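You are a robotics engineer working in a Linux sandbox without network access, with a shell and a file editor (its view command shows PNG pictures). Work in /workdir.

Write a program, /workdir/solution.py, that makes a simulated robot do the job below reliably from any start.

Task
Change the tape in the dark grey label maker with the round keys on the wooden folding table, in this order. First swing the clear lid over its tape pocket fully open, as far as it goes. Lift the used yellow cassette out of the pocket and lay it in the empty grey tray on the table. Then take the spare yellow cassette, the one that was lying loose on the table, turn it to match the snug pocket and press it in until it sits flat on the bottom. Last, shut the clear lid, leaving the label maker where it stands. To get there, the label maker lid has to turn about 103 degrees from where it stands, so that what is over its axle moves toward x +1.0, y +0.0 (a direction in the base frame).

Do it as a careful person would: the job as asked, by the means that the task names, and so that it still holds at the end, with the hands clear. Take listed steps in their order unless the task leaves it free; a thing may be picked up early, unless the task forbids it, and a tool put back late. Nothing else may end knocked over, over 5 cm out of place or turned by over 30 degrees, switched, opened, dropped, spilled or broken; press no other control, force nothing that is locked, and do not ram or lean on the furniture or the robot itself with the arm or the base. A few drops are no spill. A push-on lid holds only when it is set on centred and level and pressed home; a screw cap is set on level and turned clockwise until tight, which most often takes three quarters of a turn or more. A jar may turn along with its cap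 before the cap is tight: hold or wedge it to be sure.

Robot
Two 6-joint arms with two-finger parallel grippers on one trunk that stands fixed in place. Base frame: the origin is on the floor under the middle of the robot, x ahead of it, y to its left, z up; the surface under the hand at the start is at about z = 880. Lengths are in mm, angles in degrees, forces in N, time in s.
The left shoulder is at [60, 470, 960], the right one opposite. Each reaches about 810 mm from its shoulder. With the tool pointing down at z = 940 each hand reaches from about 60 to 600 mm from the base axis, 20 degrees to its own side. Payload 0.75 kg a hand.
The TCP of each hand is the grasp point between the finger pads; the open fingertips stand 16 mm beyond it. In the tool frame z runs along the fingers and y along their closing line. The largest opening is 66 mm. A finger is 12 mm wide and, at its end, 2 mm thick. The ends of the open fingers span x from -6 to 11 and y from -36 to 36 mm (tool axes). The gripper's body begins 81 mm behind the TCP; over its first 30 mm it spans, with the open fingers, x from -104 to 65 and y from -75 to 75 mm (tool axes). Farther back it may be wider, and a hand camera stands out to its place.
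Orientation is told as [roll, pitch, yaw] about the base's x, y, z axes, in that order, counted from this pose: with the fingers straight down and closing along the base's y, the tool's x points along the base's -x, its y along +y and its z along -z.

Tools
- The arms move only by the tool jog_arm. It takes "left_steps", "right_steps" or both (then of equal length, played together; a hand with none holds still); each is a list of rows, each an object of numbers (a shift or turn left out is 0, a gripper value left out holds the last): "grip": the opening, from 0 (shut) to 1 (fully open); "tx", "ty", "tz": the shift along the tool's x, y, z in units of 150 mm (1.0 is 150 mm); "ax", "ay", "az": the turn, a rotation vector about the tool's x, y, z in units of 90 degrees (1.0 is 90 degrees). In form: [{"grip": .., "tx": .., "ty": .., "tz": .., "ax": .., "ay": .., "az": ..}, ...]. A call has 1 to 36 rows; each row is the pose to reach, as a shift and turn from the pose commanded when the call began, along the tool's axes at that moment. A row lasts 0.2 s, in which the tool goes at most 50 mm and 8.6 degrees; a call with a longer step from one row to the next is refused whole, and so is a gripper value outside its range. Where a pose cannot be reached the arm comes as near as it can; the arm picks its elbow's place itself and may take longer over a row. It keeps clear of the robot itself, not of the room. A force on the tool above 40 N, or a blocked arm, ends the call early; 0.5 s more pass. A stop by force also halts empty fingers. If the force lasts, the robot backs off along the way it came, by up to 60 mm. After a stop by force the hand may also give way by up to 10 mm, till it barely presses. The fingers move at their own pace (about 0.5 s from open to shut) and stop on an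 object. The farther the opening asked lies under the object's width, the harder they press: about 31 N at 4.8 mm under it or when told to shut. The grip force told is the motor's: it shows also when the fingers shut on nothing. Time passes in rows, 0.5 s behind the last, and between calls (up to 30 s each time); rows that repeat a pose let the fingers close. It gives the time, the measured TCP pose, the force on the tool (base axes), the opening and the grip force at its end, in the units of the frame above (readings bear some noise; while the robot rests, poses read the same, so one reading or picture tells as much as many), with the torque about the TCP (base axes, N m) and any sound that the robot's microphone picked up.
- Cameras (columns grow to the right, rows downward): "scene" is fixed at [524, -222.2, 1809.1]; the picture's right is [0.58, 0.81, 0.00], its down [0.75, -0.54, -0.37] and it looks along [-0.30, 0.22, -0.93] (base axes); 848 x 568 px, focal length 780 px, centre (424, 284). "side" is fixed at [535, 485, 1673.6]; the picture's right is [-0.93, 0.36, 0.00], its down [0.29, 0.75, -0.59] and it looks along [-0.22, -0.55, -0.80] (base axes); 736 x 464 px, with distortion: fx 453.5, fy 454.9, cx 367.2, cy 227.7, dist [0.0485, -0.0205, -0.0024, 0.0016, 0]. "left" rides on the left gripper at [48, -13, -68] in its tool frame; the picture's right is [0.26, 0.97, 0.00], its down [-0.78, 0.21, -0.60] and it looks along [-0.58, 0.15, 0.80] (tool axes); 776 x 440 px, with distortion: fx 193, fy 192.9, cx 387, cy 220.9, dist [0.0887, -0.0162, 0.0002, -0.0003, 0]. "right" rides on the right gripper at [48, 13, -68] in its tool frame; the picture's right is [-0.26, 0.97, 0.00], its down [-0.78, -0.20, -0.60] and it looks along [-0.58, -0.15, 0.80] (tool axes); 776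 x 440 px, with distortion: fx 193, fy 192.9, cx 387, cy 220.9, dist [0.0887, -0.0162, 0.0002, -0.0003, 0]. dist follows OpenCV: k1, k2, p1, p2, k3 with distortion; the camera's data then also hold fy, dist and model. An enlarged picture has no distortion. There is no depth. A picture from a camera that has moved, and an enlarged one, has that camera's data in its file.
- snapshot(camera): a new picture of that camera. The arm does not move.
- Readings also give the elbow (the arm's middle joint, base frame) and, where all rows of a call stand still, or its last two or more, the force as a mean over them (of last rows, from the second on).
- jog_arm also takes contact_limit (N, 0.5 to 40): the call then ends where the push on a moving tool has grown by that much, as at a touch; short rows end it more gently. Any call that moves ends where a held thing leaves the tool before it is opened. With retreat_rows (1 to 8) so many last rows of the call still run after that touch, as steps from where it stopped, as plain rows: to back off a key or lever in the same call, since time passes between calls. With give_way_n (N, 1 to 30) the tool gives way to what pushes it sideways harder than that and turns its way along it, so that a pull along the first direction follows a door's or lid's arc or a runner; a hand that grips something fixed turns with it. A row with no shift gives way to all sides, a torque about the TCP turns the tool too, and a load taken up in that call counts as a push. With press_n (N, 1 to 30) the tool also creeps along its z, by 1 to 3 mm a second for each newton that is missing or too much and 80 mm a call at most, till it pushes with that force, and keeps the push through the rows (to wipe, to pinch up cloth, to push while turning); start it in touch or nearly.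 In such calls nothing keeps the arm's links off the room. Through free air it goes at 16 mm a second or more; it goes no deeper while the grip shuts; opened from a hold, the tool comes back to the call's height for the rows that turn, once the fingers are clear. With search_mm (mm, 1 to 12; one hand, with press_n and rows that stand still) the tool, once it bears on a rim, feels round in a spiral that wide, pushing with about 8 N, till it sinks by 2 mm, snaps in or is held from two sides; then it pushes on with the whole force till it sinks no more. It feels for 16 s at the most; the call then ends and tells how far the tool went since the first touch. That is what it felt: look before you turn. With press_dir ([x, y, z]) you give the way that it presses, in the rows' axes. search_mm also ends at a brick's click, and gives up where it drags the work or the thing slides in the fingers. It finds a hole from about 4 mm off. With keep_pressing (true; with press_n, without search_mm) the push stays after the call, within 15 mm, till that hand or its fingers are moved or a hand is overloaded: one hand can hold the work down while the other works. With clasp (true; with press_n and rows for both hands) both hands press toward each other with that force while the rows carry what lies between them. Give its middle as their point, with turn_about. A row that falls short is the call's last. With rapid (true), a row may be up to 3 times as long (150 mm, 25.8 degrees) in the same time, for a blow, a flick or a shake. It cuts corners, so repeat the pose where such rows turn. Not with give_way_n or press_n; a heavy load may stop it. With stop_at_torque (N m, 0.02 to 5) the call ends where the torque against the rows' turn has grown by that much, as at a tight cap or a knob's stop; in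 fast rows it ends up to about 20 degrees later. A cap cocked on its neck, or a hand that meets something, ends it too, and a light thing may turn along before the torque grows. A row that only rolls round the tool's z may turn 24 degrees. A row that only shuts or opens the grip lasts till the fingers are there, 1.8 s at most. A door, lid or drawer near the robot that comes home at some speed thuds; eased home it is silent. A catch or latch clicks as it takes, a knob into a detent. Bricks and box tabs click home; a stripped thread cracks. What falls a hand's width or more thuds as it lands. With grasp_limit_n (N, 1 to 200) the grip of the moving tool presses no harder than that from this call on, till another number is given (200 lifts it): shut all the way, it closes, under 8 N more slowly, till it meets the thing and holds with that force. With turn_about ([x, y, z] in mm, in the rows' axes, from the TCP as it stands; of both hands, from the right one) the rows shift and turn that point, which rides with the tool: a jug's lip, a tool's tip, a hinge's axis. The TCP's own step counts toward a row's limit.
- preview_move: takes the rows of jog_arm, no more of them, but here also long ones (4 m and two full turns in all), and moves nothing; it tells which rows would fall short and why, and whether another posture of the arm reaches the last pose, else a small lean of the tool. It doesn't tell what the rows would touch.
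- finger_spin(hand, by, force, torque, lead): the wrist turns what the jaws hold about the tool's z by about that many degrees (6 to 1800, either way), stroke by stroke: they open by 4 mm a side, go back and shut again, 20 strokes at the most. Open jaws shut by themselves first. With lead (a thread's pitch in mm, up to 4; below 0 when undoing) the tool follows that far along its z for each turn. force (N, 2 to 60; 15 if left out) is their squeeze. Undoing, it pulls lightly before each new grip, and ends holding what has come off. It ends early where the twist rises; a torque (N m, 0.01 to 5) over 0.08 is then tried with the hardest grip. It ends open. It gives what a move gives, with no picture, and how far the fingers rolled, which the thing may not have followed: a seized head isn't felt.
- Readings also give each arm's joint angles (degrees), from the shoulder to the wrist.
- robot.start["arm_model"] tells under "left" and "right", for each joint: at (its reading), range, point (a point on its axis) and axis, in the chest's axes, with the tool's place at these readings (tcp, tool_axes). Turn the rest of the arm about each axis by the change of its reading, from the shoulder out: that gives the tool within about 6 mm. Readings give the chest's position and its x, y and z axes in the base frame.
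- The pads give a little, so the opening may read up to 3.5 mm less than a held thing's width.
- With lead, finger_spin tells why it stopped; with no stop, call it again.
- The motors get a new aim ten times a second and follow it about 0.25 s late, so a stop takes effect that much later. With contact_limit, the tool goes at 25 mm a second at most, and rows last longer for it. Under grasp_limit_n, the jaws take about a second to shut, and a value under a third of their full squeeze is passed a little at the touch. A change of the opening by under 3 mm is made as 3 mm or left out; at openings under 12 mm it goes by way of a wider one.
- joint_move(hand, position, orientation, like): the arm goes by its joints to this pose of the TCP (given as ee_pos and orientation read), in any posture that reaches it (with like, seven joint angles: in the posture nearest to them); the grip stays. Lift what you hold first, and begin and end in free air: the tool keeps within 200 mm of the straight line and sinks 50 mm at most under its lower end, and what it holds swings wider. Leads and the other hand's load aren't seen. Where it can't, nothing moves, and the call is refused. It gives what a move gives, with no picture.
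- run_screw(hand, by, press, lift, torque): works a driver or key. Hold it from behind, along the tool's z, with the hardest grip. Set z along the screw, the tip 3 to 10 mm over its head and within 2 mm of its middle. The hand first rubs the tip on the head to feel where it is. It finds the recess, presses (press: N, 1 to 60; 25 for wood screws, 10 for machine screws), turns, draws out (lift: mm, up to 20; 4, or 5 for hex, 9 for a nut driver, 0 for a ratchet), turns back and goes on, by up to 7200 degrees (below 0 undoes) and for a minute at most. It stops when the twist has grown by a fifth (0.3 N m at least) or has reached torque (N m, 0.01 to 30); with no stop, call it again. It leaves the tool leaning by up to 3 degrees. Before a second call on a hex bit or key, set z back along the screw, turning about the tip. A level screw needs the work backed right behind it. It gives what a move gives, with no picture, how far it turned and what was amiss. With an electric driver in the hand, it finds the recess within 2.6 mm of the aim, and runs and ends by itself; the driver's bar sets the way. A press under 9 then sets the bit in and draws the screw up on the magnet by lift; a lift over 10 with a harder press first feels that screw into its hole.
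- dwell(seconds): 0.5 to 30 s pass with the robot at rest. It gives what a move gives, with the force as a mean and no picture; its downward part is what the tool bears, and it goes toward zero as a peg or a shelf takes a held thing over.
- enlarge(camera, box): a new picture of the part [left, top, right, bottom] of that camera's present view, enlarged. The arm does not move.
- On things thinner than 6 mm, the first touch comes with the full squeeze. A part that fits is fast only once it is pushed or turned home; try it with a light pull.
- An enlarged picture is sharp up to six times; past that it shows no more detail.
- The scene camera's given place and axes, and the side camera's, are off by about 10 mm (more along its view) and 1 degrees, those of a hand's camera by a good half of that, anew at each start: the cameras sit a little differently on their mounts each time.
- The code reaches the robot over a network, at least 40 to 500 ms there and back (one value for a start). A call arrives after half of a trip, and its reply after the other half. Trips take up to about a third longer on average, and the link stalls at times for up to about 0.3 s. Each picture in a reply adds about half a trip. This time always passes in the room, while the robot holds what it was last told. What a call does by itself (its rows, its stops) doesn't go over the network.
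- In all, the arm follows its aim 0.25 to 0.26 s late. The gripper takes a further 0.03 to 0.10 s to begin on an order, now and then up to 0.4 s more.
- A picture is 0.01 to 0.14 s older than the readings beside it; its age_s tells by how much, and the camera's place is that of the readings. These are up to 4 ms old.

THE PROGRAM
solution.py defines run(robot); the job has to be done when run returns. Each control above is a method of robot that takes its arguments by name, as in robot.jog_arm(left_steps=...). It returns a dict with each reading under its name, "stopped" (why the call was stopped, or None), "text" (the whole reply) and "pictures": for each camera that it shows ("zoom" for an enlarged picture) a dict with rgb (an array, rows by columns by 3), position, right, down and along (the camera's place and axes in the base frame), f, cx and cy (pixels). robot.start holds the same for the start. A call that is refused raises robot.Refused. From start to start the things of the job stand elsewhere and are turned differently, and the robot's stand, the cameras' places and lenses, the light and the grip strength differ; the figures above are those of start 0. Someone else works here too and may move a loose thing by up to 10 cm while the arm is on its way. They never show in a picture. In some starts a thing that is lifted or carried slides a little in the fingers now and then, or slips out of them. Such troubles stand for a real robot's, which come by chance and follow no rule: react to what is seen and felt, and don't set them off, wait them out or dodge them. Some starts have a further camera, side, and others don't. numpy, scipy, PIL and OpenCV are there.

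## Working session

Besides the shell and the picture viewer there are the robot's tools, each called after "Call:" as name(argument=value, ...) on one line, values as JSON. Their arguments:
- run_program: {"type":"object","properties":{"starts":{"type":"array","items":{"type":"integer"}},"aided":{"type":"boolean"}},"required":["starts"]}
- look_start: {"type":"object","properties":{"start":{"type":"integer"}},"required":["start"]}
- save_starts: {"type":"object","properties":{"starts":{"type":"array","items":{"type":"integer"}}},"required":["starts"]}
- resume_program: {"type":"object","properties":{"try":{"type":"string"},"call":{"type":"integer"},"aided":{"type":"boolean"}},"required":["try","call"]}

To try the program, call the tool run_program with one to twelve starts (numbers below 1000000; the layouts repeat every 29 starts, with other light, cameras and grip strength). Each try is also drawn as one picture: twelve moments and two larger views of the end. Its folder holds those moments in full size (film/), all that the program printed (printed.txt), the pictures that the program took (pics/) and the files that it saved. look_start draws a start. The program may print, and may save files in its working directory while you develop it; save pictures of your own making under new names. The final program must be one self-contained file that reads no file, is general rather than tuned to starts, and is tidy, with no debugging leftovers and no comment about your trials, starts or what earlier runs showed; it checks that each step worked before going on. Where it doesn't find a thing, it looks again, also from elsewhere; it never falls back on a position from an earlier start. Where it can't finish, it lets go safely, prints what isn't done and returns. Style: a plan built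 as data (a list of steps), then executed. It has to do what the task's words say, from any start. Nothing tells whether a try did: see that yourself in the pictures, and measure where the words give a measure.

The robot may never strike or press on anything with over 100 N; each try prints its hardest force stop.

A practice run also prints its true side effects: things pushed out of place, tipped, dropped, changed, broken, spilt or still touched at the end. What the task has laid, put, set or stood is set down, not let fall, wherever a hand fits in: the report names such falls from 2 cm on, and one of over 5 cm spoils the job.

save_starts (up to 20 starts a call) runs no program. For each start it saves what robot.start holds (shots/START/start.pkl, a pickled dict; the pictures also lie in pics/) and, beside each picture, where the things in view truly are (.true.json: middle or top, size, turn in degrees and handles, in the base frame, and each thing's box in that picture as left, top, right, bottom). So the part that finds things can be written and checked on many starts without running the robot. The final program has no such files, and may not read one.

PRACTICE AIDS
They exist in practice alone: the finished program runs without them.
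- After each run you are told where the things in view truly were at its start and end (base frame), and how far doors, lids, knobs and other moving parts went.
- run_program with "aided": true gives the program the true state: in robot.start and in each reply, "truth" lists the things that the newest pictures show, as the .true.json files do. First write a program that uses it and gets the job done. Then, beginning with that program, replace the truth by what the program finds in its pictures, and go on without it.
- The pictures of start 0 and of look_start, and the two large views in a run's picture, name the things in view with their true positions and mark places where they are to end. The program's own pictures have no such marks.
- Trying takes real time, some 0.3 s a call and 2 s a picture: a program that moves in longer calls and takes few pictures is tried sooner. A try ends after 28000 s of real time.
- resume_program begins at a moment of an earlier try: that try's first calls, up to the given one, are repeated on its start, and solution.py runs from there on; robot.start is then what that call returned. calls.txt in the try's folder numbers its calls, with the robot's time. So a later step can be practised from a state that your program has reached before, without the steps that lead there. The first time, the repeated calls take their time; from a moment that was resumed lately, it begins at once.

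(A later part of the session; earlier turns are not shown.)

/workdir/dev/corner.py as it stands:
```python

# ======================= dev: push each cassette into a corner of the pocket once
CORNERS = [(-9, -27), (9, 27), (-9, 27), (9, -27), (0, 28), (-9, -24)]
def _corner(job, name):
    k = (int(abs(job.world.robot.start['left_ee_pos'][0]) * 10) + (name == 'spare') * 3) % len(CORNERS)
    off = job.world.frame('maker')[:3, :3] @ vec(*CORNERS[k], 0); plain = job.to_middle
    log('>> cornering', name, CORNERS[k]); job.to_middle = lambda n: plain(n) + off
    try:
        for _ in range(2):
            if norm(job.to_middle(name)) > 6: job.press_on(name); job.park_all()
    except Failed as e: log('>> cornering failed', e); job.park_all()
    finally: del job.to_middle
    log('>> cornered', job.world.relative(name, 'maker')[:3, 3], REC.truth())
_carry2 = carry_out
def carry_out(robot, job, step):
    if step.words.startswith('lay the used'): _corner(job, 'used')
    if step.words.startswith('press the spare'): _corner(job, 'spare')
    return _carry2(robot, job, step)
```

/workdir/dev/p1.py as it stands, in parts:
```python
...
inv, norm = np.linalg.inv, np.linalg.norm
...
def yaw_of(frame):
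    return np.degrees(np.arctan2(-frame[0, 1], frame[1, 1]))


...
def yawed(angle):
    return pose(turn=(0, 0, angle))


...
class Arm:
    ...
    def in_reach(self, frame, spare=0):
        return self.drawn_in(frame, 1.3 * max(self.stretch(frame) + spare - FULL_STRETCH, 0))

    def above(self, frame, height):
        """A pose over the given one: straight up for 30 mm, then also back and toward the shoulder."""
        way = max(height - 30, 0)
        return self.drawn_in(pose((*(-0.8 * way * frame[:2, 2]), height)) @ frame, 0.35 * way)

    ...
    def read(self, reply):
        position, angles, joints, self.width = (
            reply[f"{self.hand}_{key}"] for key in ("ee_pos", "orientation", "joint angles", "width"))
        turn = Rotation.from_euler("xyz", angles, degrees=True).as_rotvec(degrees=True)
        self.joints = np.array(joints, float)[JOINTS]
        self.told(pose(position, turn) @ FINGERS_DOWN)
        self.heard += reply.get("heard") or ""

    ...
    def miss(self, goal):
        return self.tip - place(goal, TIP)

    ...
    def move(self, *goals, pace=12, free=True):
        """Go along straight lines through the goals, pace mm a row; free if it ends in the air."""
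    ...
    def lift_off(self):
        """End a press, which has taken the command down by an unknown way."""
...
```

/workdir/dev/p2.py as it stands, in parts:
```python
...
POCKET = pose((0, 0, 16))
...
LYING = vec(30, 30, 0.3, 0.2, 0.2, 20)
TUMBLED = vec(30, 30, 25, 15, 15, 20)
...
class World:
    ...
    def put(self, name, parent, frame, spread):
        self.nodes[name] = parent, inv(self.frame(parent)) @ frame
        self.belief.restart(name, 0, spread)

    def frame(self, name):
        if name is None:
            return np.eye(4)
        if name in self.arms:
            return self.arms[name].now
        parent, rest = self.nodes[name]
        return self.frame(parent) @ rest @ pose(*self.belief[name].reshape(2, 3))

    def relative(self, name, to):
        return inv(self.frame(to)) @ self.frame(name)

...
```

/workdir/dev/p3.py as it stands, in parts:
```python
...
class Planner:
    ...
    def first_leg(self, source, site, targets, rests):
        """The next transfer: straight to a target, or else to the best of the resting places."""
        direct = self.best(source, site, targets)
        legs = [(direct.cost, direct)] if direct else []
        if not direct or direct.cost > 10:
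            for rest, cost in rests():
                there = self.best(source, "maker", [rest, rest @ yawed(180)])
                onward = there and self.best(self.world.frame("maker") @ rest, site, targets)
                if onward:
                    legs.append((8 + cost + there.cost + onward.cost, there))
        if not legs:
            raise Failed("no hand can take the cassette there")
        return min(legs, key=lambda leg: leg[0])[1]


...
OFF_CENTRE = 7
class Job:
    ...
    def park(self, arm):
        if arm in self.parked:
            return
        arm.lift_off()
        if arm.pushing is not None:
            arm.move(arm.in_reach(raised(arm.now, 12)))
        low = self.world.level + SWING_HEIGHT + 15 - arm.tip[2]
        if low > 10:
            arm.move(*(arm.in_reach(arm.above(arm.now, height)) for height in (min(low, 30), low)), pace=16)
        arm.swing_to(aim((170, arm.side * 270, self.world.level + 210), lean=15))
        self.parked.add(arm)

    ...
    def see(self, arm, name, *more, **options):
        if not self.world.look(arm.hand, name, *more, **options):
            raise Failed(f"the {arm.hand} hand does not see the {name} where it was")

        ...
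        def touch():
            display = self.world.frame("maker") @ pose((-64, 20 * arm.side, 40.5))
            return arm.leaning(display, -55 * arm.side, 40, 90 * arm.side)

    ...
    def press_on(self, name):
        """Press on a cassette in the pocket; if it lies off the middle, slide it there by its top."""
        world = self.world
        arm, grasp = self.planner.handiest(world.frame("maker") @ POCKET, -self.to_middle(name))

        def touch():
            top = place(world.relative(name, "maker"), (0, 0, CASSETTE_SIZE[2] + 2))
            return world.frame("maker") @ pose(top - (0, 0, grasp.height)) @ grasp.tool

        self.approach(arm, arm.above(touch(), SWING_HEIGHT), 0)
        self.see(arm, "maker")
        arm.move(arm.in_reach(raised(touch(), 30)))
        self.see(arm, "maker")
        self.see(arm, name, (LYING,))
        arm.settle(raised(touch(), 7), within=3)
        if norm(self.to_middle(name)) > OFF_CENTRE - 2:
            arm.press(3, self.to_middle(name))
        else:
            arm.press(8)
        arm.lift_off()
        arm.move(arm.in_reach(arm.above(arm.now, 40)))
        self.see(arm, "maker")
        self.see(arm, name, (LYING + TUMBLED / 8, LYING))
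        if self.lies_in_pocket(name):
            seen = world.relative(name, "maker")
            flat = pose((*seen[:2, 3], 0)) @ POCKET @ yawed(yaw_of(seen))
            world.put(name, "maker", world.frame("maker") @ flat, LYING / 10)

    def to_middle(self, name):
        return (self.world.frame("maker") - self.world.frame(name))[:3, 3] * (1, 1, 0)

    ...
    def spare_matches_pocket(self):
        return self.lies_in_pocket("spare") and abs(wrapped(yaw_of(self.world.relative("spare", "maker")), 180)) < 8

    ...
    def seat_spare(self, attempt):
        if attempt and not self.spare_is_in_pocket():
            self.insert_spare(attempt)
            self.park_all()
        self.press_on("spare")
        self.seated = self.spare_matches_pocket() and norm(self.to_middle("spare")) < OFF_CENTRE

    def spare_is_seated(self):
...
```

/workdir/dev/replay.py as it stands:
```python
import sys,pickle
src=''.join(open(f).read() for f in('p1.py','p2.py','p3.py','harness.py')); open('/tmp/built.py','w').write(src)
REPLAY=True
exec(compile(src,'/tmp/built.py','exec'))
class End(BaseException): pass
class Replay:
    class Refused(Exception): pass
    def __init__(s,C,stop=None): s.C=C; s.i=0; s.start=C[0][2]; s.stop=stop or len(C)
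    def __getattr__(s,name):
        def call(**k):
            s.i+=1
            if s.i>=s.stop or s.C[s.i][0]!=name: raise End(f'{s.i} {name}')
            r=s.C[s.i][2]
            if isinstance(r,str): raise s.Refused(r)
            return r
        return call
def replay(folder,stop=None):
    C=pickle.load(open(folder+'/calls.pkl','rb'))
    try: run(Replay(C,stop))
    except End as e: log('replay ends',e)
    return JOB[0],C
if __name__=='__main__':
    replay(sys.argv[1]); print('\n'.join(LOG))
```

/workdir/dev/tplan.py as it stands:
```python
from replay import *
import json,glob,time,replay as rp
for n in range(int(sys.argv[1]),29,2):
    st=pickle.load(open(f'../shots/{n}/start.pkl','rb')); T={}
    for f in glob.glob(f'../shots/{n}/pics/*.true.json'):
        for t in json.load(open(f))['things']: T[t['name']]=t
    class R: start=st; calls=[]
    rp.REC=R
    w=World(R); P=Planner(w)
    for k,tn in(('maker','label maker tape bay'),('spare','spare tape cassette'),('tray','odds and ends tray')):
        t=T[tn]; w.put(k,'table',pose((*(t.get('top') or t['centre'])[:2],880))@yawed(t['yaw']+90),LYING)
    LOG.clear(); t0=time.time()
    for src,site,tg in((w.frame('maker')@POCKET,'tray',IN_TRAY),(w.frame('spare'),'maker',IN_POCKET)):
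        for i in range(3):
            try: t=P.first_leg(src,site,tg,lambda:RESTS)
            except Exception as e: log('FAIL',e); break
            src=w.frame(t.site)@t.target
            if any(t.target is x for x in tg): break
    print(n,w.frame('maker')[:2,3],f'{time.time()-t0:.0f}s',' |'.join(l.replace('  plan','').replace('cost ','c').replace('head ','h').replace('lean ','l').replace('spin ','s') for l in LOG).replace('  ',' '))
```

```bash
cd /workdir/dev && sed -n '/== lay the used/,/== put the spare/p' ../runs/026_start29/log.txt | cut -c1-190 | head -70
```

```text
== lay the used cassette in the tray
61   obs scene tray OK 0.98 [ 309.9 -186.9  880.5] -38.2 t0.1 
62   obs scene used OK 0.98 [459.9 105.7 896.7] -0.9 t0.1 
63   obs scene tray OK 0.98 [ 310.  -187.   880.5] -38.2 t0.2 
64   obs scene used OK 1.00 [460.  105.5 896.6] -0.9 t0.1 
  plan left cost 11.9 head 0 lean 35 spin 0 tray [ 0. 25.  4.] -30
66 grip l [-293.7  157.9  205.5]  w65.9 F[ 1.  1. -2.]  
67 swing_to l [-68.5  25.7 134.8] e[-4.4  3.3 -7.1] w65.9 F[-9. 14. -5.]  
68   obs left maker OK 0.75 [462.4 103.4 882.1] -0.8 t0.1 
69   obs left used OK 1.00 [461.7 103.7 898.2] -0.7 t0.1 
70 move l [-1.2  0.9 53. ] e[ 0.9  0.1 -1. ] w65.9 F[-12.  15.  -1.]  
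71   obs left maker OK 0.73 [461.9 103.8 882.2] -0.7 t0.1 
72   obs left used OK 1.00 [461.4 103.8 898.1] -0.6 t0.1 
73 move l [-0.9  0.7 37.4] e[-0.3  0.6 -2.6] w65.9 F[ 3. -3.  6.]  
74 move l [-1.8  1.4 38.8] e[-1.2  1.2 -1.2] w65.9 F[ 13. -18.  -1.]  
75 move l [ 0.3 -0.  40.7] e[ 0.9 -0.2  0.7] w65.9 F[-12.  15.  -2.]  
76 move l [-1.1 -0.8 21.9] e[-0.5 -1.  -0.1] w65.9 F[ 1. -2.  6.]  
77 grip l [-1.  -1.2 21.7]  w59.0 F[-0. -0.  6.]  | lid 105 bay [462,99,896] -91 t0 U[462,97,905] -91 t0 S[398,282,889] -17 t0
78 move l [-3.2 -0.4 52.8] e[-2.5 -0.5 -1.2] w59.0 F[ -1.  -0. -10.]  | lid 105 bay [462,99,896] -91 t0 U[460,98,936] -91 t0 S[398,282,889] -17 t0
79   obs left used OK 0.58 [459.5 103.  929.3] -0.7 t0.5 hold [-0.5  0.1 -0.4] [ 0.2  0.2 -0.1]
80 move l [-134.  -269.1   48.8] e[ 0.1 -1.  -0.9] w59.0 F[-15.  33.  -6.]  | lid 105 bay [462,99,896] -91 t0 U[324,-169,931] -158 t0 S[398,282,889] -17 t0
81   obs left tray NO 0.61,0.61,0.61,0.60,0.61 [ 312.  -188.8  882. ] -38.0 t0.2 
81   obs left tray NO 0.61,0.61,0.61,0.27,0.58 [ 312.  -188.8  882. ] -38.0 t0.2 
82   obs scene tray OK 0.98 [ 312.  -188.6  881.9] -38.0 t0.1 
83   obs left used OK 0.64 [ 326.1 -165.3  925. ] -67.6 t0.5 hold [-1.4 -0.2 -0.1] [-0.   1.  -0.5]
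84 move l [-133.  -273.    37.1] e[-0.9  0.1 -0.4] w59.0 F[-15.  34.  -4.]  | lid 105 bay [462,99,896] -91 t0 U[324,-173,920] -159 t1 S[398,282,889] -17 t0
85   obs left used OK 0.65 [ 326.3 -169.   912.8] -68.4 t1.2 hold [-1.2 -0.1  0.1] [ 0.2 -0.2 -0.2]
87 move l [-129.9 -277.9   10.7] e[ 1.9 -4.7  3.6] w59.0 F[ 13. -29.   9.]  | lid 105 bay [462,99,896] -91 t0 U[327,-177,893] -158 t1 S[398,282,889] -17 t0
88 grip l [-130.5 -277.     7.5]  w65.9 F[ 13. -28.   7.]  | lid 105 bay [462,99,896] -91 t0 U[327,-178,893] -158 t0 S[398,282,889] -17 t0
89 move l [-130.1 -276.    35.3] e[ 1.8 -2.8 -4.4] w65.9 F[-6. 16. -7.]  | lid 105 bay [462,99,896] -91 t0 U[327,-177,893] -158 t0 S[398,282,889] -17 t0
92 !! move Failed('the left arm was stopped: stopped in row 4 (left hand): the force on the tool passed its limit at 40 N (the readings are from after the stop); the commanded pose is now th
92 lift_off l [-134.7 -265.9   57.9]  w65.9 F[-14.  33.  -6.]  
95 !! move Failed('the left arm was stopped: stopped in row 5 (left hand): the force on the tool passed its limit at 40 N (the readings are from after the stop); the commanded pose is now th
95 lift_off l [-138.8 -258.9   58.9]  w65.9 F[-13.  34.  -9.]  
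98 !! move Failed('the left arm was stopped: stopped in row 4 (left hand): the force on the tool passed its limit at 40 N (the readings are from after the stop); the commanded pose is now th
98 lift_off l [-147.9 -237.5  101.4]  w65.9 F[-14.  32. -10.]  
99 move l [-148.7 -235.6  107.2] e[  1.2  -3.  -27.3] w65.9 F[ 4. -9. -4.]  
100 swing_to l [-293.   158.4  205.3] e[ 1.1 -4.2 -4.2] w65.9 F[  5. -11.   7.]  
101   obs scene tray OK 0.98 [ 312.  -188.9  882. ] -38.0 t0.2 
102   obs scene used OK 0.81 [ 328.4 -172.7  886. ] -68.0 t0.1 
== put the spare cassette in the pocket
```

```bash
cd /workdir/dev && sed -n '/== lay the used/,/== shut/p' ../runs/026_start13/log.txt | grep -v "swing_to\|obs scene tray" | cut -c1-170 | head -150
```

```text
== lay the used cassette in the tray
60   obs scene used OK 0.99 [459.3  46.3 898.7] -0.2 t0.2 
62   obs scene used OK 1.00 [459.6  46.  898.7] -0.2 t0.2 
  plan left cost 0.2 head 0 lean 31 spin 0 maker [-50. -30.  40.] 0
64 grip l [-291.5  221.1  206.3]  w65.9 F[ 3. -3. -0.]  
66   obs left maker OK 0.76 [460.9  45.7 883.6] -0.5 t0.2 
67   obs left used OK 1.00 [460.7  45.9 899.6] -0.3 t0.2 
68 move l [-1.8 -0.1 51.9] e[-0.2 -0.7 -1. ] w65.9 F[-13.  17.  -0.]  
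69   obs left maker OK 0.68,0.16,0.18,0.19,0.68,0.12,0.68 [460.3  46.3 883.7] -0.5 t0.2 
70   obs left used OK 0.99 [460.3  46.3 899.7] -0.4 t0.2 
71 move l [ 0.8 -0.9 39.9] e[ 1.  -1.  -0.1] w65.9 F[ 2. -4.  6.]  
72 move l [ 0.8  0.5 37.6] e[ 0.9  0.5 -2.4] w65.9 F[ 12. -20.  -2.]  
73 move l [ 0.1  1.6 39. ] e[ 0.3  1.6 -1. ] w65.9 F[ 1.  1. -9.]  
74 move l [-1.3  0.6 41.4] e[-1.1  0.6  1.4] w65.9 F[ 14. -21.  -1.]  
75 move l [-0.7  0.2 39.2] e[-0.6  0.2 -0.8] w65.9 F[-1.  1.  3.]  
76 move l [-0.6 -1.1 23.1] e[-0.5 -1.1  2.1] w65.9 F[ 0. -3.  7.]  
77 grip l [-0.3 -1.2 22.6]  w59.0 F[-3.  2.  5.]  | lid 105 bay [460,48,896] -91 t0 U[460,47,905] -91 t0 S[427,195,889] 3 t0
78 move l [-2.1  0.6 51.2] e[-1.9  0.6 -1.8] w59.0 F[  1.  -1. -10.]  | lid 105 bay [460,48,896] -91 t0 U[458,49,934] -90 t1 S[427,195,889] 3 t0
79   obs left used OK 0.73 [458.2  47.3 928.2] 0.2 t2.2 hold [-0.2  0.   2.1] [-0.  -1.6 -0.2]
80 move l [-49.8 -29.9  61.9] e[0.5 0.1 0. ] w59.0 F[  9. -19.   0.]  | lid 105 bay [460,48,896] -91 t0 U[410,19,945] -91 t1 S[427,195,889] 3 t0
81   obs left maker OK 0.68,0.68,0.68,0.20,0.00,0.12,0.17 [460.4  46.3 883.7] -0.6 t0.2 
82   obs left used OK 0.81 [411.1  17.1 940. ] -1.0 t0.3 hold [-0.7  0.   2.3] [ 0.  -1.4  0. ]
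83 move l [-51.7 -30.2  74.3] e[-0.8 -0.1 -1.1] w59.0 F[ 1.  0. -8.]  | lid 105 bay [460,48,896] -91 t0 U[408,18,956] -90 t1 S[427,195,889] 3 t0
84   obs left used OK 0.79 [408.9  17.1 951.2] -0.8 t0.3 hold [-0.8 -0.1  2.4] [ 0.1 -1.2  0.1]
85 move l [-51.3 -30.9  47.9] e[-0.5 -0.8  3. ] w59.0 F[ 1. -3.  8.]  | lid 105 bay [460,48,896] -91 t0 U[408,18,929] -90 t1 S[427,195,889] 3 t0
86 grip l [-51.2 -30.9  46.5]  w66.0 F[ 1. -4.  6.]  | lid 105 bay [460,48,896] -91 t0 U[408,18,929] -90 t0 S[427,195,889] 3 t0
87 move l [-51.8 -30.5  77.3] e[-0.9 -0.3 -0.1] w66.0 F[-0.  0. -8.]  
88 move l [-69.6 -23.1 134.9] e[-0.4 -0.1  0.3] w66.0 F[ 12. -22.   3.]  
91   obs scene used OK 0.99 [409.7  15.5 923.9] -0.2 t0.2 
  plan right cost 1.3 head 90 lean 31 spin 0 tray [0. 0. 4.] -90
92 grip r [-287.2 -319.6  205.6]  w60.1 F[ 2. -2. -4.]  
94   obs right maker OK 0.60,0.60,0.60,0.60,0.27,0.25,0.18 [459.5  43.7 883.1] -0.3 t0.1 
95   obs right used OK 0.98 [408.5  13.4 923.2] -0.3 t0.1 
96 move r [-51.4 -34.   73.8] e[-0.2 -1.9 -3.2] w60.1 F[-13. -15.  -2.]  
97   obs right maker OK 0.58,0.59,0.20,0.58,0.59,0.19,0.14 [459.9  44.  882.9] -0.4 t0.1 
98   obs right used OK 0.96 [408.7  13.6 923. ] -0.2 t0.1 
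99 move r [-50.9 -30.4  61.9] e[ 0.2  0.4 -2.1] w60.1 F[2. 1. 6.]  
100 move r [-51.5 -30.7  69.1] e[-0.4  0.1  5.1] w60.1 F[13. 14.  0.]  
101 move r [-51.7 -29.7  66.7] e[-0.7  1.1  2.7] w60.1 F[-16. -16.  -3.]  
102 move r [-51.5 -30.6  64.7] e[-0.5  0.2  0.7] w60.1 F[6. 7. 4.]  
103 move r [-50.8 -30.5  47. ] e[0.2 0.3 2. ] w60.1 F[2. 3. 6.]  
104 grip r [-50.5 -31.   44.3]  w43.0 F[-7. -6.  1.]  | lid 105 bay [460,48,896] -91 t0 U[409,18,929] -90 t0 S[427,195,889] 3 t0
105 move r [-49.6 -32.2  78.2] e[ 1.4 -1.4  1.2] w43.0 F[-1.  1. -8.]  | lid 105 bay [460,48,896] -91 t0 U[410,17,963] -91 t0 S[427,195,889] 3 t0
106   obs right used OK 0.47 [410.1  12.5 956.9] -0.2 t0.7 hold [ 0.  -1.2 -1. ] [ 0.3 -0.5 -0.2]
107 move r [-151.3 -251.    44.2] e[ 0.4  0.6 -1.2] w43.0 F[11.  8.  0.]  | lid 105 bay [460,48,896] -91 t0 U[307,-202,931] -101 t0 S[427,195,889] 3 t0
108   obs right tray OK 0.73 [ 310.2 -200.   882.3] 80.0 t0.2 
109   obs right used OK 0.78 [ 307.9 -205.2  924.8] -10.1 t1.0 hold [-0.1 -1.4 -1.4] [-0.8  0.2  0. ]
110 move r [-146.6 -244.9   38.8] e[2.1 1.6 4.2] w43.0 F[-7. -9. -1.]  | lid 105 bay [460,48,896] -91 t0 U[311,-197,924] -100 t0 S[427,195,889] 3 t0
111 move r [-150.3 -247.2   35.1] e[-1.6 -0.7  0.5] w43.0 F[ 2. -1.  3.]  | lid 105 bay [460,48,896] -91 t0 U[308,-199,920] -100 t1 S[427,195,889] 3 t0
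112   obs right used OK 0.81 [ 308.  -201.8  914.3] -9.4 t1.0 hold [ 0.1 -1.4 -1.2] [-0.2 -0.3 -0.2]
113 move r [-148.9 -244.7    7.6] e[-0.3  1.8  3.4] w43.0 F[ 1. -0. 14.]  | lid 105 bay [460,48,896] -91 t0 U[309,-197,893] -101 t0 S[427,195,889] 3 t0
114 grip r [-149.2 -244.7    7.6]  w60.1 F[-3.  1.  0.]  
115 move r [-150.3 -245.1   36.7] e[-1.6  1.4 -0.1] w60.1 F[ -1.   2. -11.]  
116 move r [-171.5 -289.3  134.8] e[0.2 0.1 0.8] w60.1 F[ 4.  3. -4.]  
119   obs scene used OK 0.80 [ 311.1 -200.9  886.4] -10.3 t0.3 
== put the spare cassette in the pocket
120   obs scene maker OK 0.70,0.70,0.70,0.70,0.35,0.70,0.00 [460.5  44.  882.7] -0.5 t0.2 
121   obs scene spare OK 0.82 [426.9 192.1 882. ] -87.4 t0.2 
  plan left cost 1.2 head 180 lean 22 spin 180 maker [ 0.  0. 16.] 180
123   obs left spare OK 0.96 [428.5 191.5 882.2] -87.5 t0.1 
124 move l [-32.3 145.7  38.6] e[ 2.2 -0.8  3. ] w66.0 F[ 2. -4.  6.]  
125   obs left spare OK 0.96 [428.4 191.3 882.2] -87.7 t0.1 
126 move l [-33.9 145.7  24.1] e[ 0.4 -1.   0.4] w66.0 F[ 4. -2.  4.]  
127 move l [-34.4 147.    3.8] e[-0.1  0.2  0.1] w66.0 F[ 2. -2.  6.]  
128 grip l [-34.4 147.2   3.5]  w59.0 F[-0. -1.  7.]  
129 move l [-34.  146.   36.6] e[ 0.3 -0.7  1. ] w59.0 F[-1.  0. -8.]  | lid 105 bay [460,48,896] -91 t0 U[309,-197,893] -101 t0 S[427,194,922] 3 t0
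130   obs left spare OK 1.00 [429.2 190.4 914.9] -87.6 t0.2 hold [0.4 0.1 1. ] [ 0.4 -0.3 -0.6]
131 move l [-1.4  0.4 62.5] e[-0.9  0.5 -2.2] w59.0 F[-14.  18.  -4.]  | lid 105 bay [460,48,896] -91 t0 U[309,-197,893] -101 t0 S[459,48,948] -90 t0
132   obs left maker OK 0.78 [461.5  43.9 882.7] -0.9 t0.1 
133   obs left spare OK 1.00 [461.6  43.1 942.4] 179.6 t1.8 hold [ 0.9 -0.1 -0. ] [ 0.3 -2.1 -0.5]
134 move l [-0.7  0.  47.2] e[ 0.  -0.  -0.8] w59.0 F[-0. -1.  5.]  | lid 105 bay [460,48,896] -91 t0 U[309,-197,893] -101 t0 S[460,47,933] -91 t2
135   obs left spare OK 1.00 [460.5  42.6 926.7] 178.6 t3.3 hold [ 0.1  0.1 -0.6] [ 0.4  0.7 -0.4]
136 move l [ 0.2 -0.3 20. ] e[ 0.3 -0.3  3.1] w59.0 F[ 13. -19.   4.]  | lid 105 bay [460,48,896] -91 t0 U[309,-197,893] -101 t0 S[460,47,905] -91 t1
137 grip l [-0.2 -0.4 20.1]  w66.0 F[ 5. -6. -2.]  | lid 105 bay [460,48,896] -91 t0 U[309,-197,893] -101 t0 S[459,47,905] -91 t0
138 move l [-1.4 -0.8 48.3] e[-1.2 -0.7 -1. ] w66.0 F[  1.  -1. -10.]  
139 move l [-31.1  15.1 134.3] e[ 0.8  0.9 -0.3] w66.0 F[ 15. -20.   4.]  
141   obs scene maker OK 0.72 [461.3  43.8 882.7] -0.6 t0.2 
142   obs scene spare OK 0.99 [460.9  42.8 898.7] 179.0 t0.2 
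== press the spare cassette flat
143 grip l [-294.3  220.5  205.1]  w0.0 F[ 1. -5. -0.]  
145   obs left maker OK 0.76 [461.   44.2 882.7] -0.6 t0.2 
146 move l [-1.2 -0.4 67.3] e[-0.7  0.8  1.3] w0.0 F[-13.  16.  -2.]  
147   obs left maker OK 0.77 [460.6  44.6 882.8] -0.6 t0.2 
148   obs left spare OK 0.99 [460.7  43.5 898.8] 178.8 t0.2 
149 move l [ 2.3 -3.3 44.8] e[ 2.1 -2.2  1.8] w0.0 F[ 3. -4.  6.]  
150 move l [ 1.6 -0.3 41.2] e[ 1.5  0.8 -1.8] w0.0 F[ 5. -9. -5.]  
151 press l [ 0.7  1.4 35.9]  w0.0 F[ 11. -16.  12.]  
153 lift_off l [ 0.6 -0.6 62.2]  w0.0 F[-11.  16.  -5.]  | lid 105 bay [460,48,896] -91 t0 U[309,-197,893] -101 t0 S[457,49,905] -91 t0
154 move l [ -5.8   1.4 100.4] e[ 0.3 -0.7 -1.7] w0.0 F[  1.   0. -10.]  
155   obs left maker OK 0.77 [460.6  44.6 882.7] -0.6 t0.2 
156   obs left spare OK 0.93 [461.4  45.  899.9] -180.0 t7.2 
157 move l [ -7.    1.9 133. ] e[-1.1  0.9 -1.6] w0.0 F[ 1. -1. -9.]  
159   obs scene maker OK 0.72 [460.8  44.1 882.8] -0.6 t0.2 
160   obs scene spare NO 0.00,0.00,0.00,0.00,0.00,0.00,0.00 [461.6  44.6 900. ] 180.0 t7.2 
160   obs scene spare OK 0.86 [458.2  46.2 896.8] -179.1 t6.9 
161   obs scene maker OK 0.71 [460.8  44.  882.8] -0.6 t0.2 
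162   obs scene spare NO 0.00,0.00,0.00,0.00,0.00,0.00,0.00 [458.1  46.1 896.8] -179.1 t6.9 
162   obs scene spare NO 0.00,0.00,0.00,0.00,0.00,0.00,0.00 [458.1  46.1 896.8] -179.1 t6.9 
164   obs scene spare OK 0.85 [458.5  45.1 898.4] -1.1 t0.0 
  plan left cost 0.1 head 0 lean 27 spin 0 maker [ 0.  0. 16.] 0
165 grip l [-291.9  219.5  204. ]  w65.9 F[ 2. -1. -0.]  
167   obs left spare OK 0.99 [458.7  45.  898.4] -1.2 t0.0 
168 move l [-4.7  1.9 53.2] e[-1.3  0.6  1.1] w65.9 F[-13.  17.  -1.]  
169   obs left spare OK 1.00 [458.5  45.1 898.3] -1.1 t0.0 
170 move l [-1.9  0.7 41.5] e[ 0.3 -0.2  1.9] w65.9 F[ 1. -3.  6.]  
171 move l [-2.2  3.2 38.7] e[ 0.1  2.3 -0.9] w65.9 F[-14.  19.  -3.]  
172 move l [-2.3 -1.1 38.7] e[-0.1 -1.9 -0.8] w65.9 F[-4.  6.  2.]  
173 move l [-3.2  0.3 38.2] e[-0.9 -0.5 -1.3] w65.9 F[  8. -11.  -3.]  
174 move l [-2.7  0.7 38.7] e[-0.4 -0.1 -0.8] w65.9 F[ 6. -9. -6.]  
175 move l [-2.5  0.3 20.2] e[-0.3 -0.7  0.1] w65.9 F[ 1. -3.  6.]  
176 grip l [-2.5  0.8 19.8]  w59.0 F[-12.  16.   0.]  | lid 105 bay [460,48,896] -91 t0 U[309,-197,893] -101 t0 S[458,49,905] -91 t0
177 move l [-2.4  3.2 52.4] e[-0.1  2.4  0.4] w59.0 F[  0.   0. -10.]  | lid 105 bay [460,48,896] -91 t0 U[309,-197,893] -101 t0 S[458,51,938] -90 t1
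178   obs left spare OK 0.78 [458.1  47.5 930.7] -0.6 t1.5 hold [0.1 0.  0.4] [ 0.2 -1.5 -0.3]
179 move l [-0.7 -0.2 63.1] e[-0.6 -0.1 -1.5] w59.0 F[ 1.  0. -2.]  | lid 105 bay [460,48,896] -91 t0 U[309,-197,893] -101 t0 S[459,48,948] -91 t1
180   obs left maker OK 0.67,0.67,0.16,0.00,0.00 [460.7  44.  882.7] -0.7 t0.2 
181   obs left spare OK 0.79 [460.2  43.9 943. ] -0.8 t0.2 hold [0.  0.1 0.4] [ 0.1 -1.4 -0.4]
182 move l [-0.2 -0.5 49.5] e[-0.  -0.5  0.6] w59.0 F[ 0. -3.  5.]  | lid 105 bay [460,48,896] -91 t0 U[309,-197,893] -101 t0 S[459,48,933] -91 t1
183   obs left spare OK 0.79 [460.6  43.6 927.4] -0.7 t0.2 hold [-0.1  0.   0.5] [-0.  -1.4 -0.4]
184 move l [ 0.6 -0.7 21.1] e[ 0.8 -0.8  2.6] w59.0 F[  7. -12.  11.]  | lid 105 bay [460,48,896] -91 t0 U[309,-197,893] -101 t0 S[460,48,905] -91 t0
185 grip l [-0.1  0.3 18.6]  w66.0 F[ 2. -7.  9.]  
186 move l [-0.   0.8 52.9] e[0.3 0.8 2. ] w66.0 F[ 2. -4. -7.]  
187 move l [-30.2  15.6 132.8] e[ 1.6  1.2 -1.7] w66.0 F[  9. -12.  -1.]  
189 grip l [-293.3  220.   204.8]  w0.0 F[  4. -10.   7.]  
191   obs left maker OK 0.75 [460.7  44.  882.8] -0.6 t0.2 
192 move l [-0.7  0.2 65.8] e[-0.7  0.3 -0.2] w0.0 F[-12.  16.  -3.]  
193   obs left maker OK 0.77 [460.   44.7 882.8] -0.6 t0.2 
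194   obs left spare OK 1.00 [460.3  44.5 898.9] -1.0 t0.2 
195 move l [ 0.5  0.  42. ] e[ 0.3  0.3 -1. ] w0.0 F[ 3. -4.  6.]  
196 press l [ 1.2  0.8 35.6]  w0.0 F[  8. -12.  14.]  | lid 105 bay [460,48,896] -91 t0 U[309,-197,893] -101 t0 S[461,47,905] -91 t0
197 lift_off l [-0.6  0.1 43.8]  w0.0 F[-13.  18.  -4.]  | lid 105 bay [460,48,896] -91 t0 U[309,-197,893] -101 t0 S[460,48,905] -91 t0
198 move l [-6.3  3.8 84.8] e[0.9 1.3 1. ] w0.0 F[ 1. -0. -8.]  
199   obs left maker OK 0.77 [460.   44.7 882.8] -0.6 t0.2 
200   obs left spare OK 0.99 [462.   44.1 899.8] -0.3 t4.6 
201 move l [-18.2   7.6 130.6] e[-0.7 -0.1 -4. ] w0.0 F[ 5. -7. -5.]  
== shut the lid
```

```bash
cd /workdir/dev && python3 - <<'E'
def edit(f,*pairs):
    p=open(f).read()
    for a,b in pairs:
        assert p.count(a)==1,(a,p.count(a)); p=p.replace(a,b)
    open(f,'w').write(p)
p=open('p3.py').read()
old=p[p.index('        arm.lift_off()\n        arm.move(arm.in_reach(arm.above(arm.now, 40)))'):p.index('    def to_middle')]
edit('p3.py',
(old,'''        yaw = yaw_of(world.relative(name, "maker"))
        world.put(name, "maker", world.frame("maker") @ POCKET @ yawed(yaw), LYING / 10)
        flat = abs(arm.miss(touch())[2]) < 5
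        arm.lift_off()
        arm.move(arm.in_reach(arm.above(touch(), 50)))
        self.see(arm, "maker")
        self.see(arm, name, (LYING, TUMBLED / 3))
        return flat

'''),
('''"""Press on a cassette in the pocket; if it lies off the middle, slide it there by its top."""''',
 '''"""Press on a cassette in the pocket, sliding it to the middle if need be; True if it feels flat."""'''),
('''        self.press_on("spare")
        self.seated = self.spare_matches_pocket() and norm(self.to_middle("spare")) < OFF_CENTRE
''','''        flat = self.press_on("spare")
        self.seated = flat and self.spare_matches_pocket() and norm(self.to_middle("spare")) < OFF_CENTRE
'''),
('direct.cost > 10:','direct.cost > 6:'),
('(8 + cost + there.cost','(4 + cost + there.cost'))
E
awk 'length>120{print FILENAME": "FNR}' p1.py p2.py p3.py
(OMP_NUM_THREADS=1 python3 tplan.py 0 > /tmp/p0.txt 2>&1 & OMP_NUM_THREADS=1 python3 tplan.py 1 > /tmp/p1.txt 2>&1; wait); cat /tmp/p0.txt /tmp/p1.txt | sort -n | sed 's/maker \[ 0. 0. 16.\]/POCKET/; s/tray \[[^]]*\]/TRAY/' | grep -v "^[0-9]* .460.  50" | cut -c1-200 | head -40
```

```text
0 [460. 100.] 8s  left c0.1 h0 l12 s180 maker [-50. -30. 40.] 0 | right c5.1 h90 l35 s0 TRAY 30 | left c0.8 h0 l27 s0 POCKET 0
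2 [460. 100.] 8s  left c0.1 h0 l12 s180 maker [-50. -30. 40.] 0 | right c4.9 h90 l35 s0 TRAY -150 | left c1.4 h180 l12 s180 POCKET 180
6 [510.  50.] 6s  left c2.8 h0 l31 s0 maker [-50. -30. 40.] 0 | right c4.1 h90 l35 s0 TRAY 120 | left c4.3 h0 l31 s0 POCKET 0
7 [460.   0.] 1s  right c4.1 h0 l31 s0 TRAY 180 | left c4.4 h180 l31 s0 POCKET 180
9 [460. -50.] 4s  right c1.1 h0 l27 s0 TRAY 120 | left c2.1 h90 l31 s0 maker [-50. 30. 40.] 180 | right c0.2 h180 l31 s0 POCKET 180
10 [510.  50.] 6s  left c2.7 h0 l31 s0 maker [-50. -30. 40.] 0 | right c4.1 h90 l35 s0 TRAY -90 | left c5.6 h180 l27 s0 POCKET 180
16 [510.   0.] 13s  right c12.5 h0 l35 s0 TRAY -30 | left c13.6 h180 l35 s0 POCKET 180
18 [460.   0.] 3s  right c4.1 h0 l31 s0 TRAY 150 | left c6.8 h180 l31 s0 POCKET 180
23 [510.  50.] 7s  left c2.8 h0 l31 s0 maker [-50. -30. 40.] 0 | right c4.1 h90 l35 s0 TRAY 120 | left c3.7 h0 l31 s0 POCKET 0
25 [460. 100.] 7s  left c0.1 h0 l12 s180 maker [-50. -30. 40.] 0 | right c4.6 h90 l38 s0 TRAY 90 | left c0.9 h0 l27 s0 POCKET 0
26 [510.  50.] 6s  left c2.8 h0 l31 s0 maker [-50. -30. 40.] 0 | right c3.8 h90 l35 s0 TRAY -90 | left c3.1 h180 l31 s0 POCKET 180
27 [460.   0.] 1s  right c4.2 h0 l31 s0 TRAY -30 | left c4.2 h180 l31 s0 POCKET 180
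```

```bash
cd /workdir/dev && cat p1.py p2.py p3.py harness.py corner.py > ../solution.py && python3 -m py_compile ../solution.py
```

```text
(no output)
```

Call:
run_program(starts=[29,6,13], aided=true)

```text
start 29: the program ran to its end; ended at 380 s after 259 calls; force stops 0; side effects: none; picture: runs/027_start29/film.png
truly, at the start (base frame, mm): label maker lid middle [458.0, 100.0, 925.0], turned to -0.0 degrees (shut 0.0, open 105.0); label tape cassette middle [460.0, 100.0, 905.0], turned -90.0 degrees; odds and ends tray middle [311.0, -193.0, 895.0], turned -128.0 degrees; spare tape cassette middle [398.0, 282.0, 889.0], turned -17.0 degrees; label maker tape bay top [460.0, 100.0, 896.0], turned -90.0 degrees; label maker power key middle [322.0, 135.0, 923.0], slid to -0.0 (shut 0.0, open 4.0); label maker socks key middle [357.0, 140.0, 923.0], slid to -0.0 (shut 0.0, open 4.0); label maker towels key middle [357.0, 100.0, 923.0], slid to -0.0 (shut 0.0, open 4.0); label maker print key middle [322.0, 65.0, 923.0], slid to -0.0 (shut 0.0, open 4.0); label maker sheets key middle [357.0, 60.0, 923.0], slid to -0.0 (shut 0.0, open 4.0); label maker middle [400.0, 60.0, 900.0], turned -90.0 degrees; stain brush middle [520.0, 290.0, 897.0], turned -80.0 degrees; label maker cord middle [610.0, 112.0, 890.0]; sponge middle [520.0, 420.0, 896.0]; label maker plug middle [640.0, 225.0, 894.0], turned 0.0 degrees; brass door key middle [635.0, 295.0, 881.0], turned -70.0 degrees
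truly, at the end (base frame, mm): label maker lid middle [459.0, 100.0, 925.0], turned to -0.0 degrees (shut 0.0, open 105.0); label tape cassette middle [310.0, -193.0, 893.0], turned 113.0 degrees; odds and ends tray middle [311.0, -193.0, 895.0], turned -128.0 degrees; spare tape cassette middle [460.0, 97.0, 905.0], turned -91.0 degrees; label maker tape bay top [461.0, 100.0, 896.0], turned -90.0 degrees; label maker power key middle [323.0, 136.0, 923.0], slid to -0.0 (shut 0.0, open 4.0); label maker socks key middle [358.0, 141.0, 923.0], slid to -0.0 (shut 0.0, open 4.0); label maker towels key middle [358.0, 101.0, 923.0], slid to -0.0 (shut 0.0, open 4.0); label maker print key middle [323.0, 66.0, 923.0], slid to -0.0 (shut 0.0, open 4.0); yellow dishcloth middle [343.0, -402.0, 881.0], its own corners [[249.0, -308.0, 881.0], [236.0, -476.0, 881.0], [432.0, -492.0, 883.0], [446.0, -325.0, 881.0]], 100% lying open; label maker sheets key middle [358.0, 61.0, 923.0], slid to -0.0 (shut 0.0, open 4.0); label maker middle [401.0, 61.0, 900.0], turned -90.0 degrees; stain brush middle [520.0, 290.0, 897.0], turned -80.0 degrees; kitchen scale tare button middle [514.0, -335.0, 899.0], slid to -0.0 (shut 0.0, open 2.0); sponge middle [520.0, 420.0, 896.0]; stain kit drawer middle [447.0, 310.0, 750.0], slid to 0.0 (shut 0.0, open 336.0)
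truly, parts that move: label maker lid turns from 0 (shut) to 105 (open) degrees: -0 at the start, -0 to 105 on the way, -0 at the end; label maker power key slides from 0 (shut) to 4 (open) mm: -0 at the start, -0 to -0 on the way, -0 at the end; label maker socks key slides from 0 (shut) to 4 (open) mm: -0 at the start, -0 to -0 on the way, -0 at the end; label maker towels key slides from 0 (shut) to 4 (open) mm: -0 at the start, -0 to -0 on the way, -0 at the end; label maker print key slides from 0 (shut) to 4 (open) mm: -0 at the start, -0 to -0 on the way, -0 at the end; label maker sheets key slides from 0 (shut) to 4 (open) mm: -0 at the start, -0 to -0 on the way, -0 at the end; kitchen scale tare button slides from 0 (shut) to 2 (open) mm: -0 at the start, -0 to -0 on the way, -0 at the end; stain kit drawer slides from 0 (shut) to 336 (open) mm: 0 at the start, 0 to 0 on the way, 0 at the end
shut the lid: not done yet
The tape is changed and the lid is shut.

start 6: the program ran to its end; ended at 434 s after 233 calls; force stops 0; side effects: none; picture: runs/027_start6/film.png
truly, at the start (base frame, mm): label maker lid middle [508.0, 50.0, 925.0], turned to -0.0 degrees (shut 0.0, open 105.0); label tape cassette middle [510.0, 50.0, 905.0], turned -90.0 degrees; odds and ends tray middle [378.0, -253.0, 895.0], turned 157.0 degrees; spare tape cassette middle [481.0, 174.0, 889.0], turned 154.0 degrees; label maker tape bay top [510.0, 50.0, 896.0], turned -90.0 degrees; label maker power key middle [372.0, 85.0, 923.0], slid to -0.0 (shut 0.0, open 4.0); label maker print key middle [372.0, 15.0, 923.0], slid to -0.0 (shut 0.0, open 4.0); label maker socks key middle [407.0, 90.0, 923.0], slid to -0.0 (shut 0.0, open 4.0); label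 maker towels key middle [407.0, 50.0, 923.0], slid to -0.0 (shut 0.0, open 4.0); label maker sheets key middle [407.0, 10.0, 923.0], slid to -0.0 (shut 0.0, open 4.0); label maker middle [450.0, 10.0, 900.0], turned -90.0 degrees; stain brush middle [570.0, 240.0, 897.0], turned -80.0 degrees; yellow dishcloth middle [393.0, -452.0, 881.0], its own corners [[299.0, -358.0, 881.0], [286.0, -526.0, 881.0], [482.0, -542.0, 883.0], [496.0, -375.0, 881.0]], 100% lying open; sponge middle [570.0, 370.0, 896.0]; label maker cord middle [660.0, 62.0, 890.0]
truly, at the end (base frame, mm): label maker lid middle [508.0, 49.0, 925.0], turned to -0.0 degrees (shut 0.0, open 105.0); label tape cassette middle [378.0, -255.0, 893.0], turned -84.0 degrees; odds and ends tray middle [378.0, -253.0, 895.0], turned 157.0 degrees; spare tape cassette middle [512.0, 54.0, 905.0], turned -90.0 degrees; label maker tape bay top [511.0, 49.0, 896.0], turned -91.0 degrees; label maker power key middle [373.0, 86.0, 923.0], slid to -0.0 (shut 0.0, open 4.0); label maker socks key middle [408.0, 91.0, 923.0], slid to -0.0 (shut 0.0, open 4.0); yellow dishcloth middle [393.0, -452.0, 881.0], its own corners [[299.0, -358.0, 881.0], [286.0, -526.0, 881.0], [482.0, -542.0, 883.0], [496.0, -375.0, 881.0]], 100% lying open; label maker towels key middle [408.0, 51.0, 923.0], slid to -0.0 (shut 0.0, open 4.0); label maker print key middle [372.0, 16.0, 923.0], slid to -0.0 (shut 0.0, open 4.0); label maker sheets key middle [407.0, 11.0, 923.0], slid to -0.0 (shut 0.0, open 4.0); label maker middle [450.0, 10.0, 900.0], turned -91.0 degrees; stain brush middle [570.0, 240.0, 897.0], turned -80.0 degrees
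truly, parts that move: label maker lid turns from 0 (shut) to 105 (open) degrees: -0 at the start, -0 to 105 on the way, -0 at the end; label maker power key slides from 0 (shut) to 4 (open) mm: -0 at the start, -0 to -0 on the way, -0 at the end; label maker print key slides from 0 (shut) to 4 (open) mm: -0 at the start, -0 to -0 on the way, -0 at the end; label maker socks key slides from 0 (shut) to 4 (open) mm: -0 at the start, -0 to -0 on the way, -0 at the end; label maker towels key slides from 0 (shut) to 4 (open) mm: -0 at the start, -0 to -0 on the way, -0 at the end; label maker sheets key slides from 0 (shut) to 4 (open) mm: -0 at the start, -0 to -0 on the way, -0 at the end; kitchen scale tare button slides from 0 (shut) to 2 (open) mm: -0 at the start, -0 to -0 on the way, -0 at the end
The tape is changed and the lid is shut.

start 13: the program ran to its end; ended at 386 s after 219 calls; force stops 0; side effects: none; picture: runs/027_start13/film.png
truly, at the start (base frame, mm): label maker lid middle [458.0, 50.0, 925.0], turned to -0.0 degrees (shut 0.0, open 105.0); label tape cassette middle [460.0, 50.0, 905.0], turned -90.0 degrees; odds and ends tray middle [308.0, -197.0, 895.0], turned -10.0 degrees; spare tape cassette middle [427.0, 195.0, 889.0], turned 3.0 degrees; label maker tape bay top [460.0, 50.0, 896.0], turned -90.0 degrees; label maker power key middle [322.0, 85.0, 923.0], slid to -0.0 (shut 0.0, open 4.0); label maker socks key middle [357.0, 90.0, 923.0], slid to -0.0 (shut 0.0, open 4.0); label maker print key middle [322.0, 15.0, 923.0], slid to -0.0 (shut 0.0, open 4.0); label maker sheets key middle [357.0, 10.0, 923.0], slid to -0.0 (shut 0.0, open 4.0); label maker towels key middle [357.0, 50.0, 923.0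], slid to -0.0 (shut 0.0, open 4.0); label maker middle [400.0, 10.0, 900.0], turned -90.0 degrees; stain brush middle [520.0, 240.0, 897.0], turned -80.0 degrees; sponge middle [520.0, 370.0, 896.0]; label maker cord middle [610.0, 62.0, 890.0]; label maker plug middle [640.0, 175.0, 894.0], turned 0.0 degrees; brass door key middle [635.0, 245.0, 881.0], turned -70.0 degrees
truly, at the end (base frame, mm): label maker lid middle [456.0, 50.0, 925.0], turned to -0.0 degrees (shut 0.0, open 105.0); label tape cassette middle [307.0, -197.0, 893.0], turned -101.0 degrees; odds and ends tray middle [308.0, -197.0, 895.0], turned -10.0 degrees; spare tape cassette middle [459.0, 55.0, 905.0], turned -90.0 degrees; label maker tape bay top [459.0, 50.0, 896.0], turned -90.0 degrees; label maker power key middle [321.0, 85.0, 923.0], slid to -0.0 (shut 0.0, open 4.0); label maker socks key middle [356.0, 90.0, 923.0], slid to -0.0 (shut 0.0, open 4.0); yellow dishcloth middle [343.0, -452.0, 881.0], its own corners [[249.0, -358.0, 881.0], [236.0, -526.0, 881.0], [432.0, -542.0, 883.0], [446.0, -375.0, 881.0]], 100% lying open; label maker towels key middle [356.0, 50.0, 923.0], slid to -0.0 (shut 0.0, open 4.0); label maker print key middle [321.0, 15.0, 923.0], slid to -0.0 (shut 0.0, open 4.0); label maker sheets key middle [356.0, 10.0, 923.0], slid to -0.0 (shut 0.0, open 4.0); label maker middle [399.0, 10.0, 900.0], turned -90.0 degrees; stain brush middle [520.0, 240.0, 897.0], turned -80.0 degrees; kitchen scale tare button middle [514.0, -385.0, 899.0], slid to -0.0 (shut 0.0, open 2.0); sponge middle [520.0, 370.0, 896.0]; stain kit drawer middle [447.0, 260.0, 750.0], slid to 0.0 (shut 0.0, open 336.0)
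truly, parts that move: label maker lid turns from 0 (shut) to 105 (open) degrees: -0 at the start, -0 to 105 on the way, -0 at the end; label maker power key slides from 0 (shut) to 4 (open) mm: -0 at the start, -0 to -0 on the way, -0 at the end; label maker socks key slides from 0 (shut) to 4 (open) mm: -0 at the start, -0 to -0 on the way, -0 at the end; label maker print key slides from 0 (shut) to 4 (open) mm: -0 at the start, -0 to -0 on the way, -0 at the end; label maker sheets key slides from 0 (shut) to 4 (open) mm: -0 at the start, -0 to -0 on the way, -0 at the end; label maker towels key slides from 0 (shut) to 4 (open) mm: -0 at the start, -0 to -0 on the way, -0 at the end; kitchen scale tare button slides from 0 (shut) to 2 (open) mm: -0 at the start, -0 to -0 on the way, -0 at the end; stain kit drawer slides from 0 (shut) to 336 (open) mm: 0 at the start, 0 to 0 on the way, 0 at the end
The tape is changed and the lid is shut.
```

```bash
cd /workdir/dev && cat p1.py p2.py p3.py > final_v3.py && sed -n '/== shut/,/== see/p' ../runs/027_start29/log.txt | cut -c1-190 | head -50
```

```text
== shut the lid
226   obs scene maker OK 0.79 [464.7 102.8 880.9] -0.6 t0.0 
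227 swing_to l [ 80.9 100.5 141.8] e[-4.6  0.5 -9.2] w0.0 F[-21.   5.  -4.]  
228   obs left maker OK 0.59,0.59,0.59,0.59,0.17,0.19,0.00 [464.5 102.7 881. ] -0.2 t0.0 
229 move l [ 88.1  49.2 113. ] e[ 2.  -0.2  2.1] w0.0 F[-20.   8.  -2.]  
230 move l [-28.9  45.9  61.3] e[ 1.4 -2.1  4.9] w0.0 F[4. 0. 6.]  
231   obs left maker OK 0.71 [464.4 102.8 880.9] -0.3 t0.0 
232 press l [-33.   48.1  43.6]  w0.0 F[ 7. -2. 14.]  | lid 104.8 bay [462,99,896] -91 t0 U[310,-193,893] 113 t0 S[461,96,905] -92 t0
233 press l [-32.9  48.1  43.6]  w0.0 F[ 8. -2. 21.]  
234 press l [-32.8  48.1  43.6]  w0.0 F[ 8. -0. 28.]  | lid 104.8 bay [462,99,896] -91 t0 U[310,-193,893] 113 t0 S[461,95,905] -92 t0
235 press l [-32.5  47.9  43.6]  w0.0 F[ 7.  0. 36.]  | lid 104.8 bay [462,98,896] -91 t0 U[310,-193,893] 113 t0 S[461,95,905] -92 t0
238 lift_off l [-31.2  48.5  55.9]  w0.0 F[-10.   6.  -4.]  | lid 104.8 bay [462,99,896] -91 t0 U[310,-193,893] 113 t0 S[461,96,905] -91 t0
239 move l [-48.2  77.9 143.5] e[ 1.  -1.5  8.8] w0.0 F[ 16. -10.   1.]  
240 swing_to l [-294.4  161.7  205.2] e[ 0.8 -4.  -4.7] w0.0 F[  5. -10.   8.]  
241   obs scene maker OK 0.82 [464.6 102.3 880.9] -0.5 t0.0 
242 swing_to l [ 81.6 100.3 142.5] e[-4.   0.3 -8.4] w0.0 F[-21.   4.  -4.]  
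243   obs left maker OK 0.58,0.58,0.58,0.58,0.18,0.19,0.00 [464.4 102.4 880.8] -0.3 t0.0 
244 move l [ 87.   47.4 114.1] e[ 1.  -2.1  3.1] w0.0 F[-21.   7.  -3.]  
245 move l [-27.8  47.7  60.8] e[ 2.5 -0.3  4.5] w0.0 F[-3.  3.  3.]  | lid 9.2 bay [462,99,896] -91 t0 U[310,-193,893] 113 t0 S[461,96,905] -91 t0
246   obs left maker OK 0.70 [464.4 102.4 880.8] -0.3 t0.0 
247 press l [-30.3  49.3  48.4]  w0.0 F[ 8. -3. 16.] click | lid -0 bay [462,99,896] -91 t0 U[310,-193,893] 113 t0 S[461,96,905] -91 t0
249 lift_off l [-25.7  47.2  70.8]  w0.0 F[-13.   8.  -4.]  | lid -0 bay [461,100,896] -90 t0 U[310,-193,893] 113 t0 S[460,97,905] -91 t0
250 move l [-35.7  67.8 123. ] e[  2.7  -0.8 -11.7] w0.0 F[12. -8. -1.]  
251 swing_to l [-294.8  161.7  205.6] e[ 0.4 -4.3 -4.3] w0.0 F[  5. -12.   8.]  
252   obs scene maker OK 0.76 [463.8 103.3 880.8] -0.1 t0.0 
253   lid scene None | lid -0 bay [461,100,896] -90 t0 U[310,-193,893] 113 t0 S[460,97,905] -91 t0
254   obs side maker OK 0.66,0.66,0.66,0.66,0.24,0.24,0.19 [463.8 103.3 880.5] -0.1 t0.0 
255   lid side None | lid -0 bay [461,100,896] -90 t0 U[310,-193,893] 113 t0 S[460,97,905] -91 t0
== see that the used cassette still lies in the tray
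```

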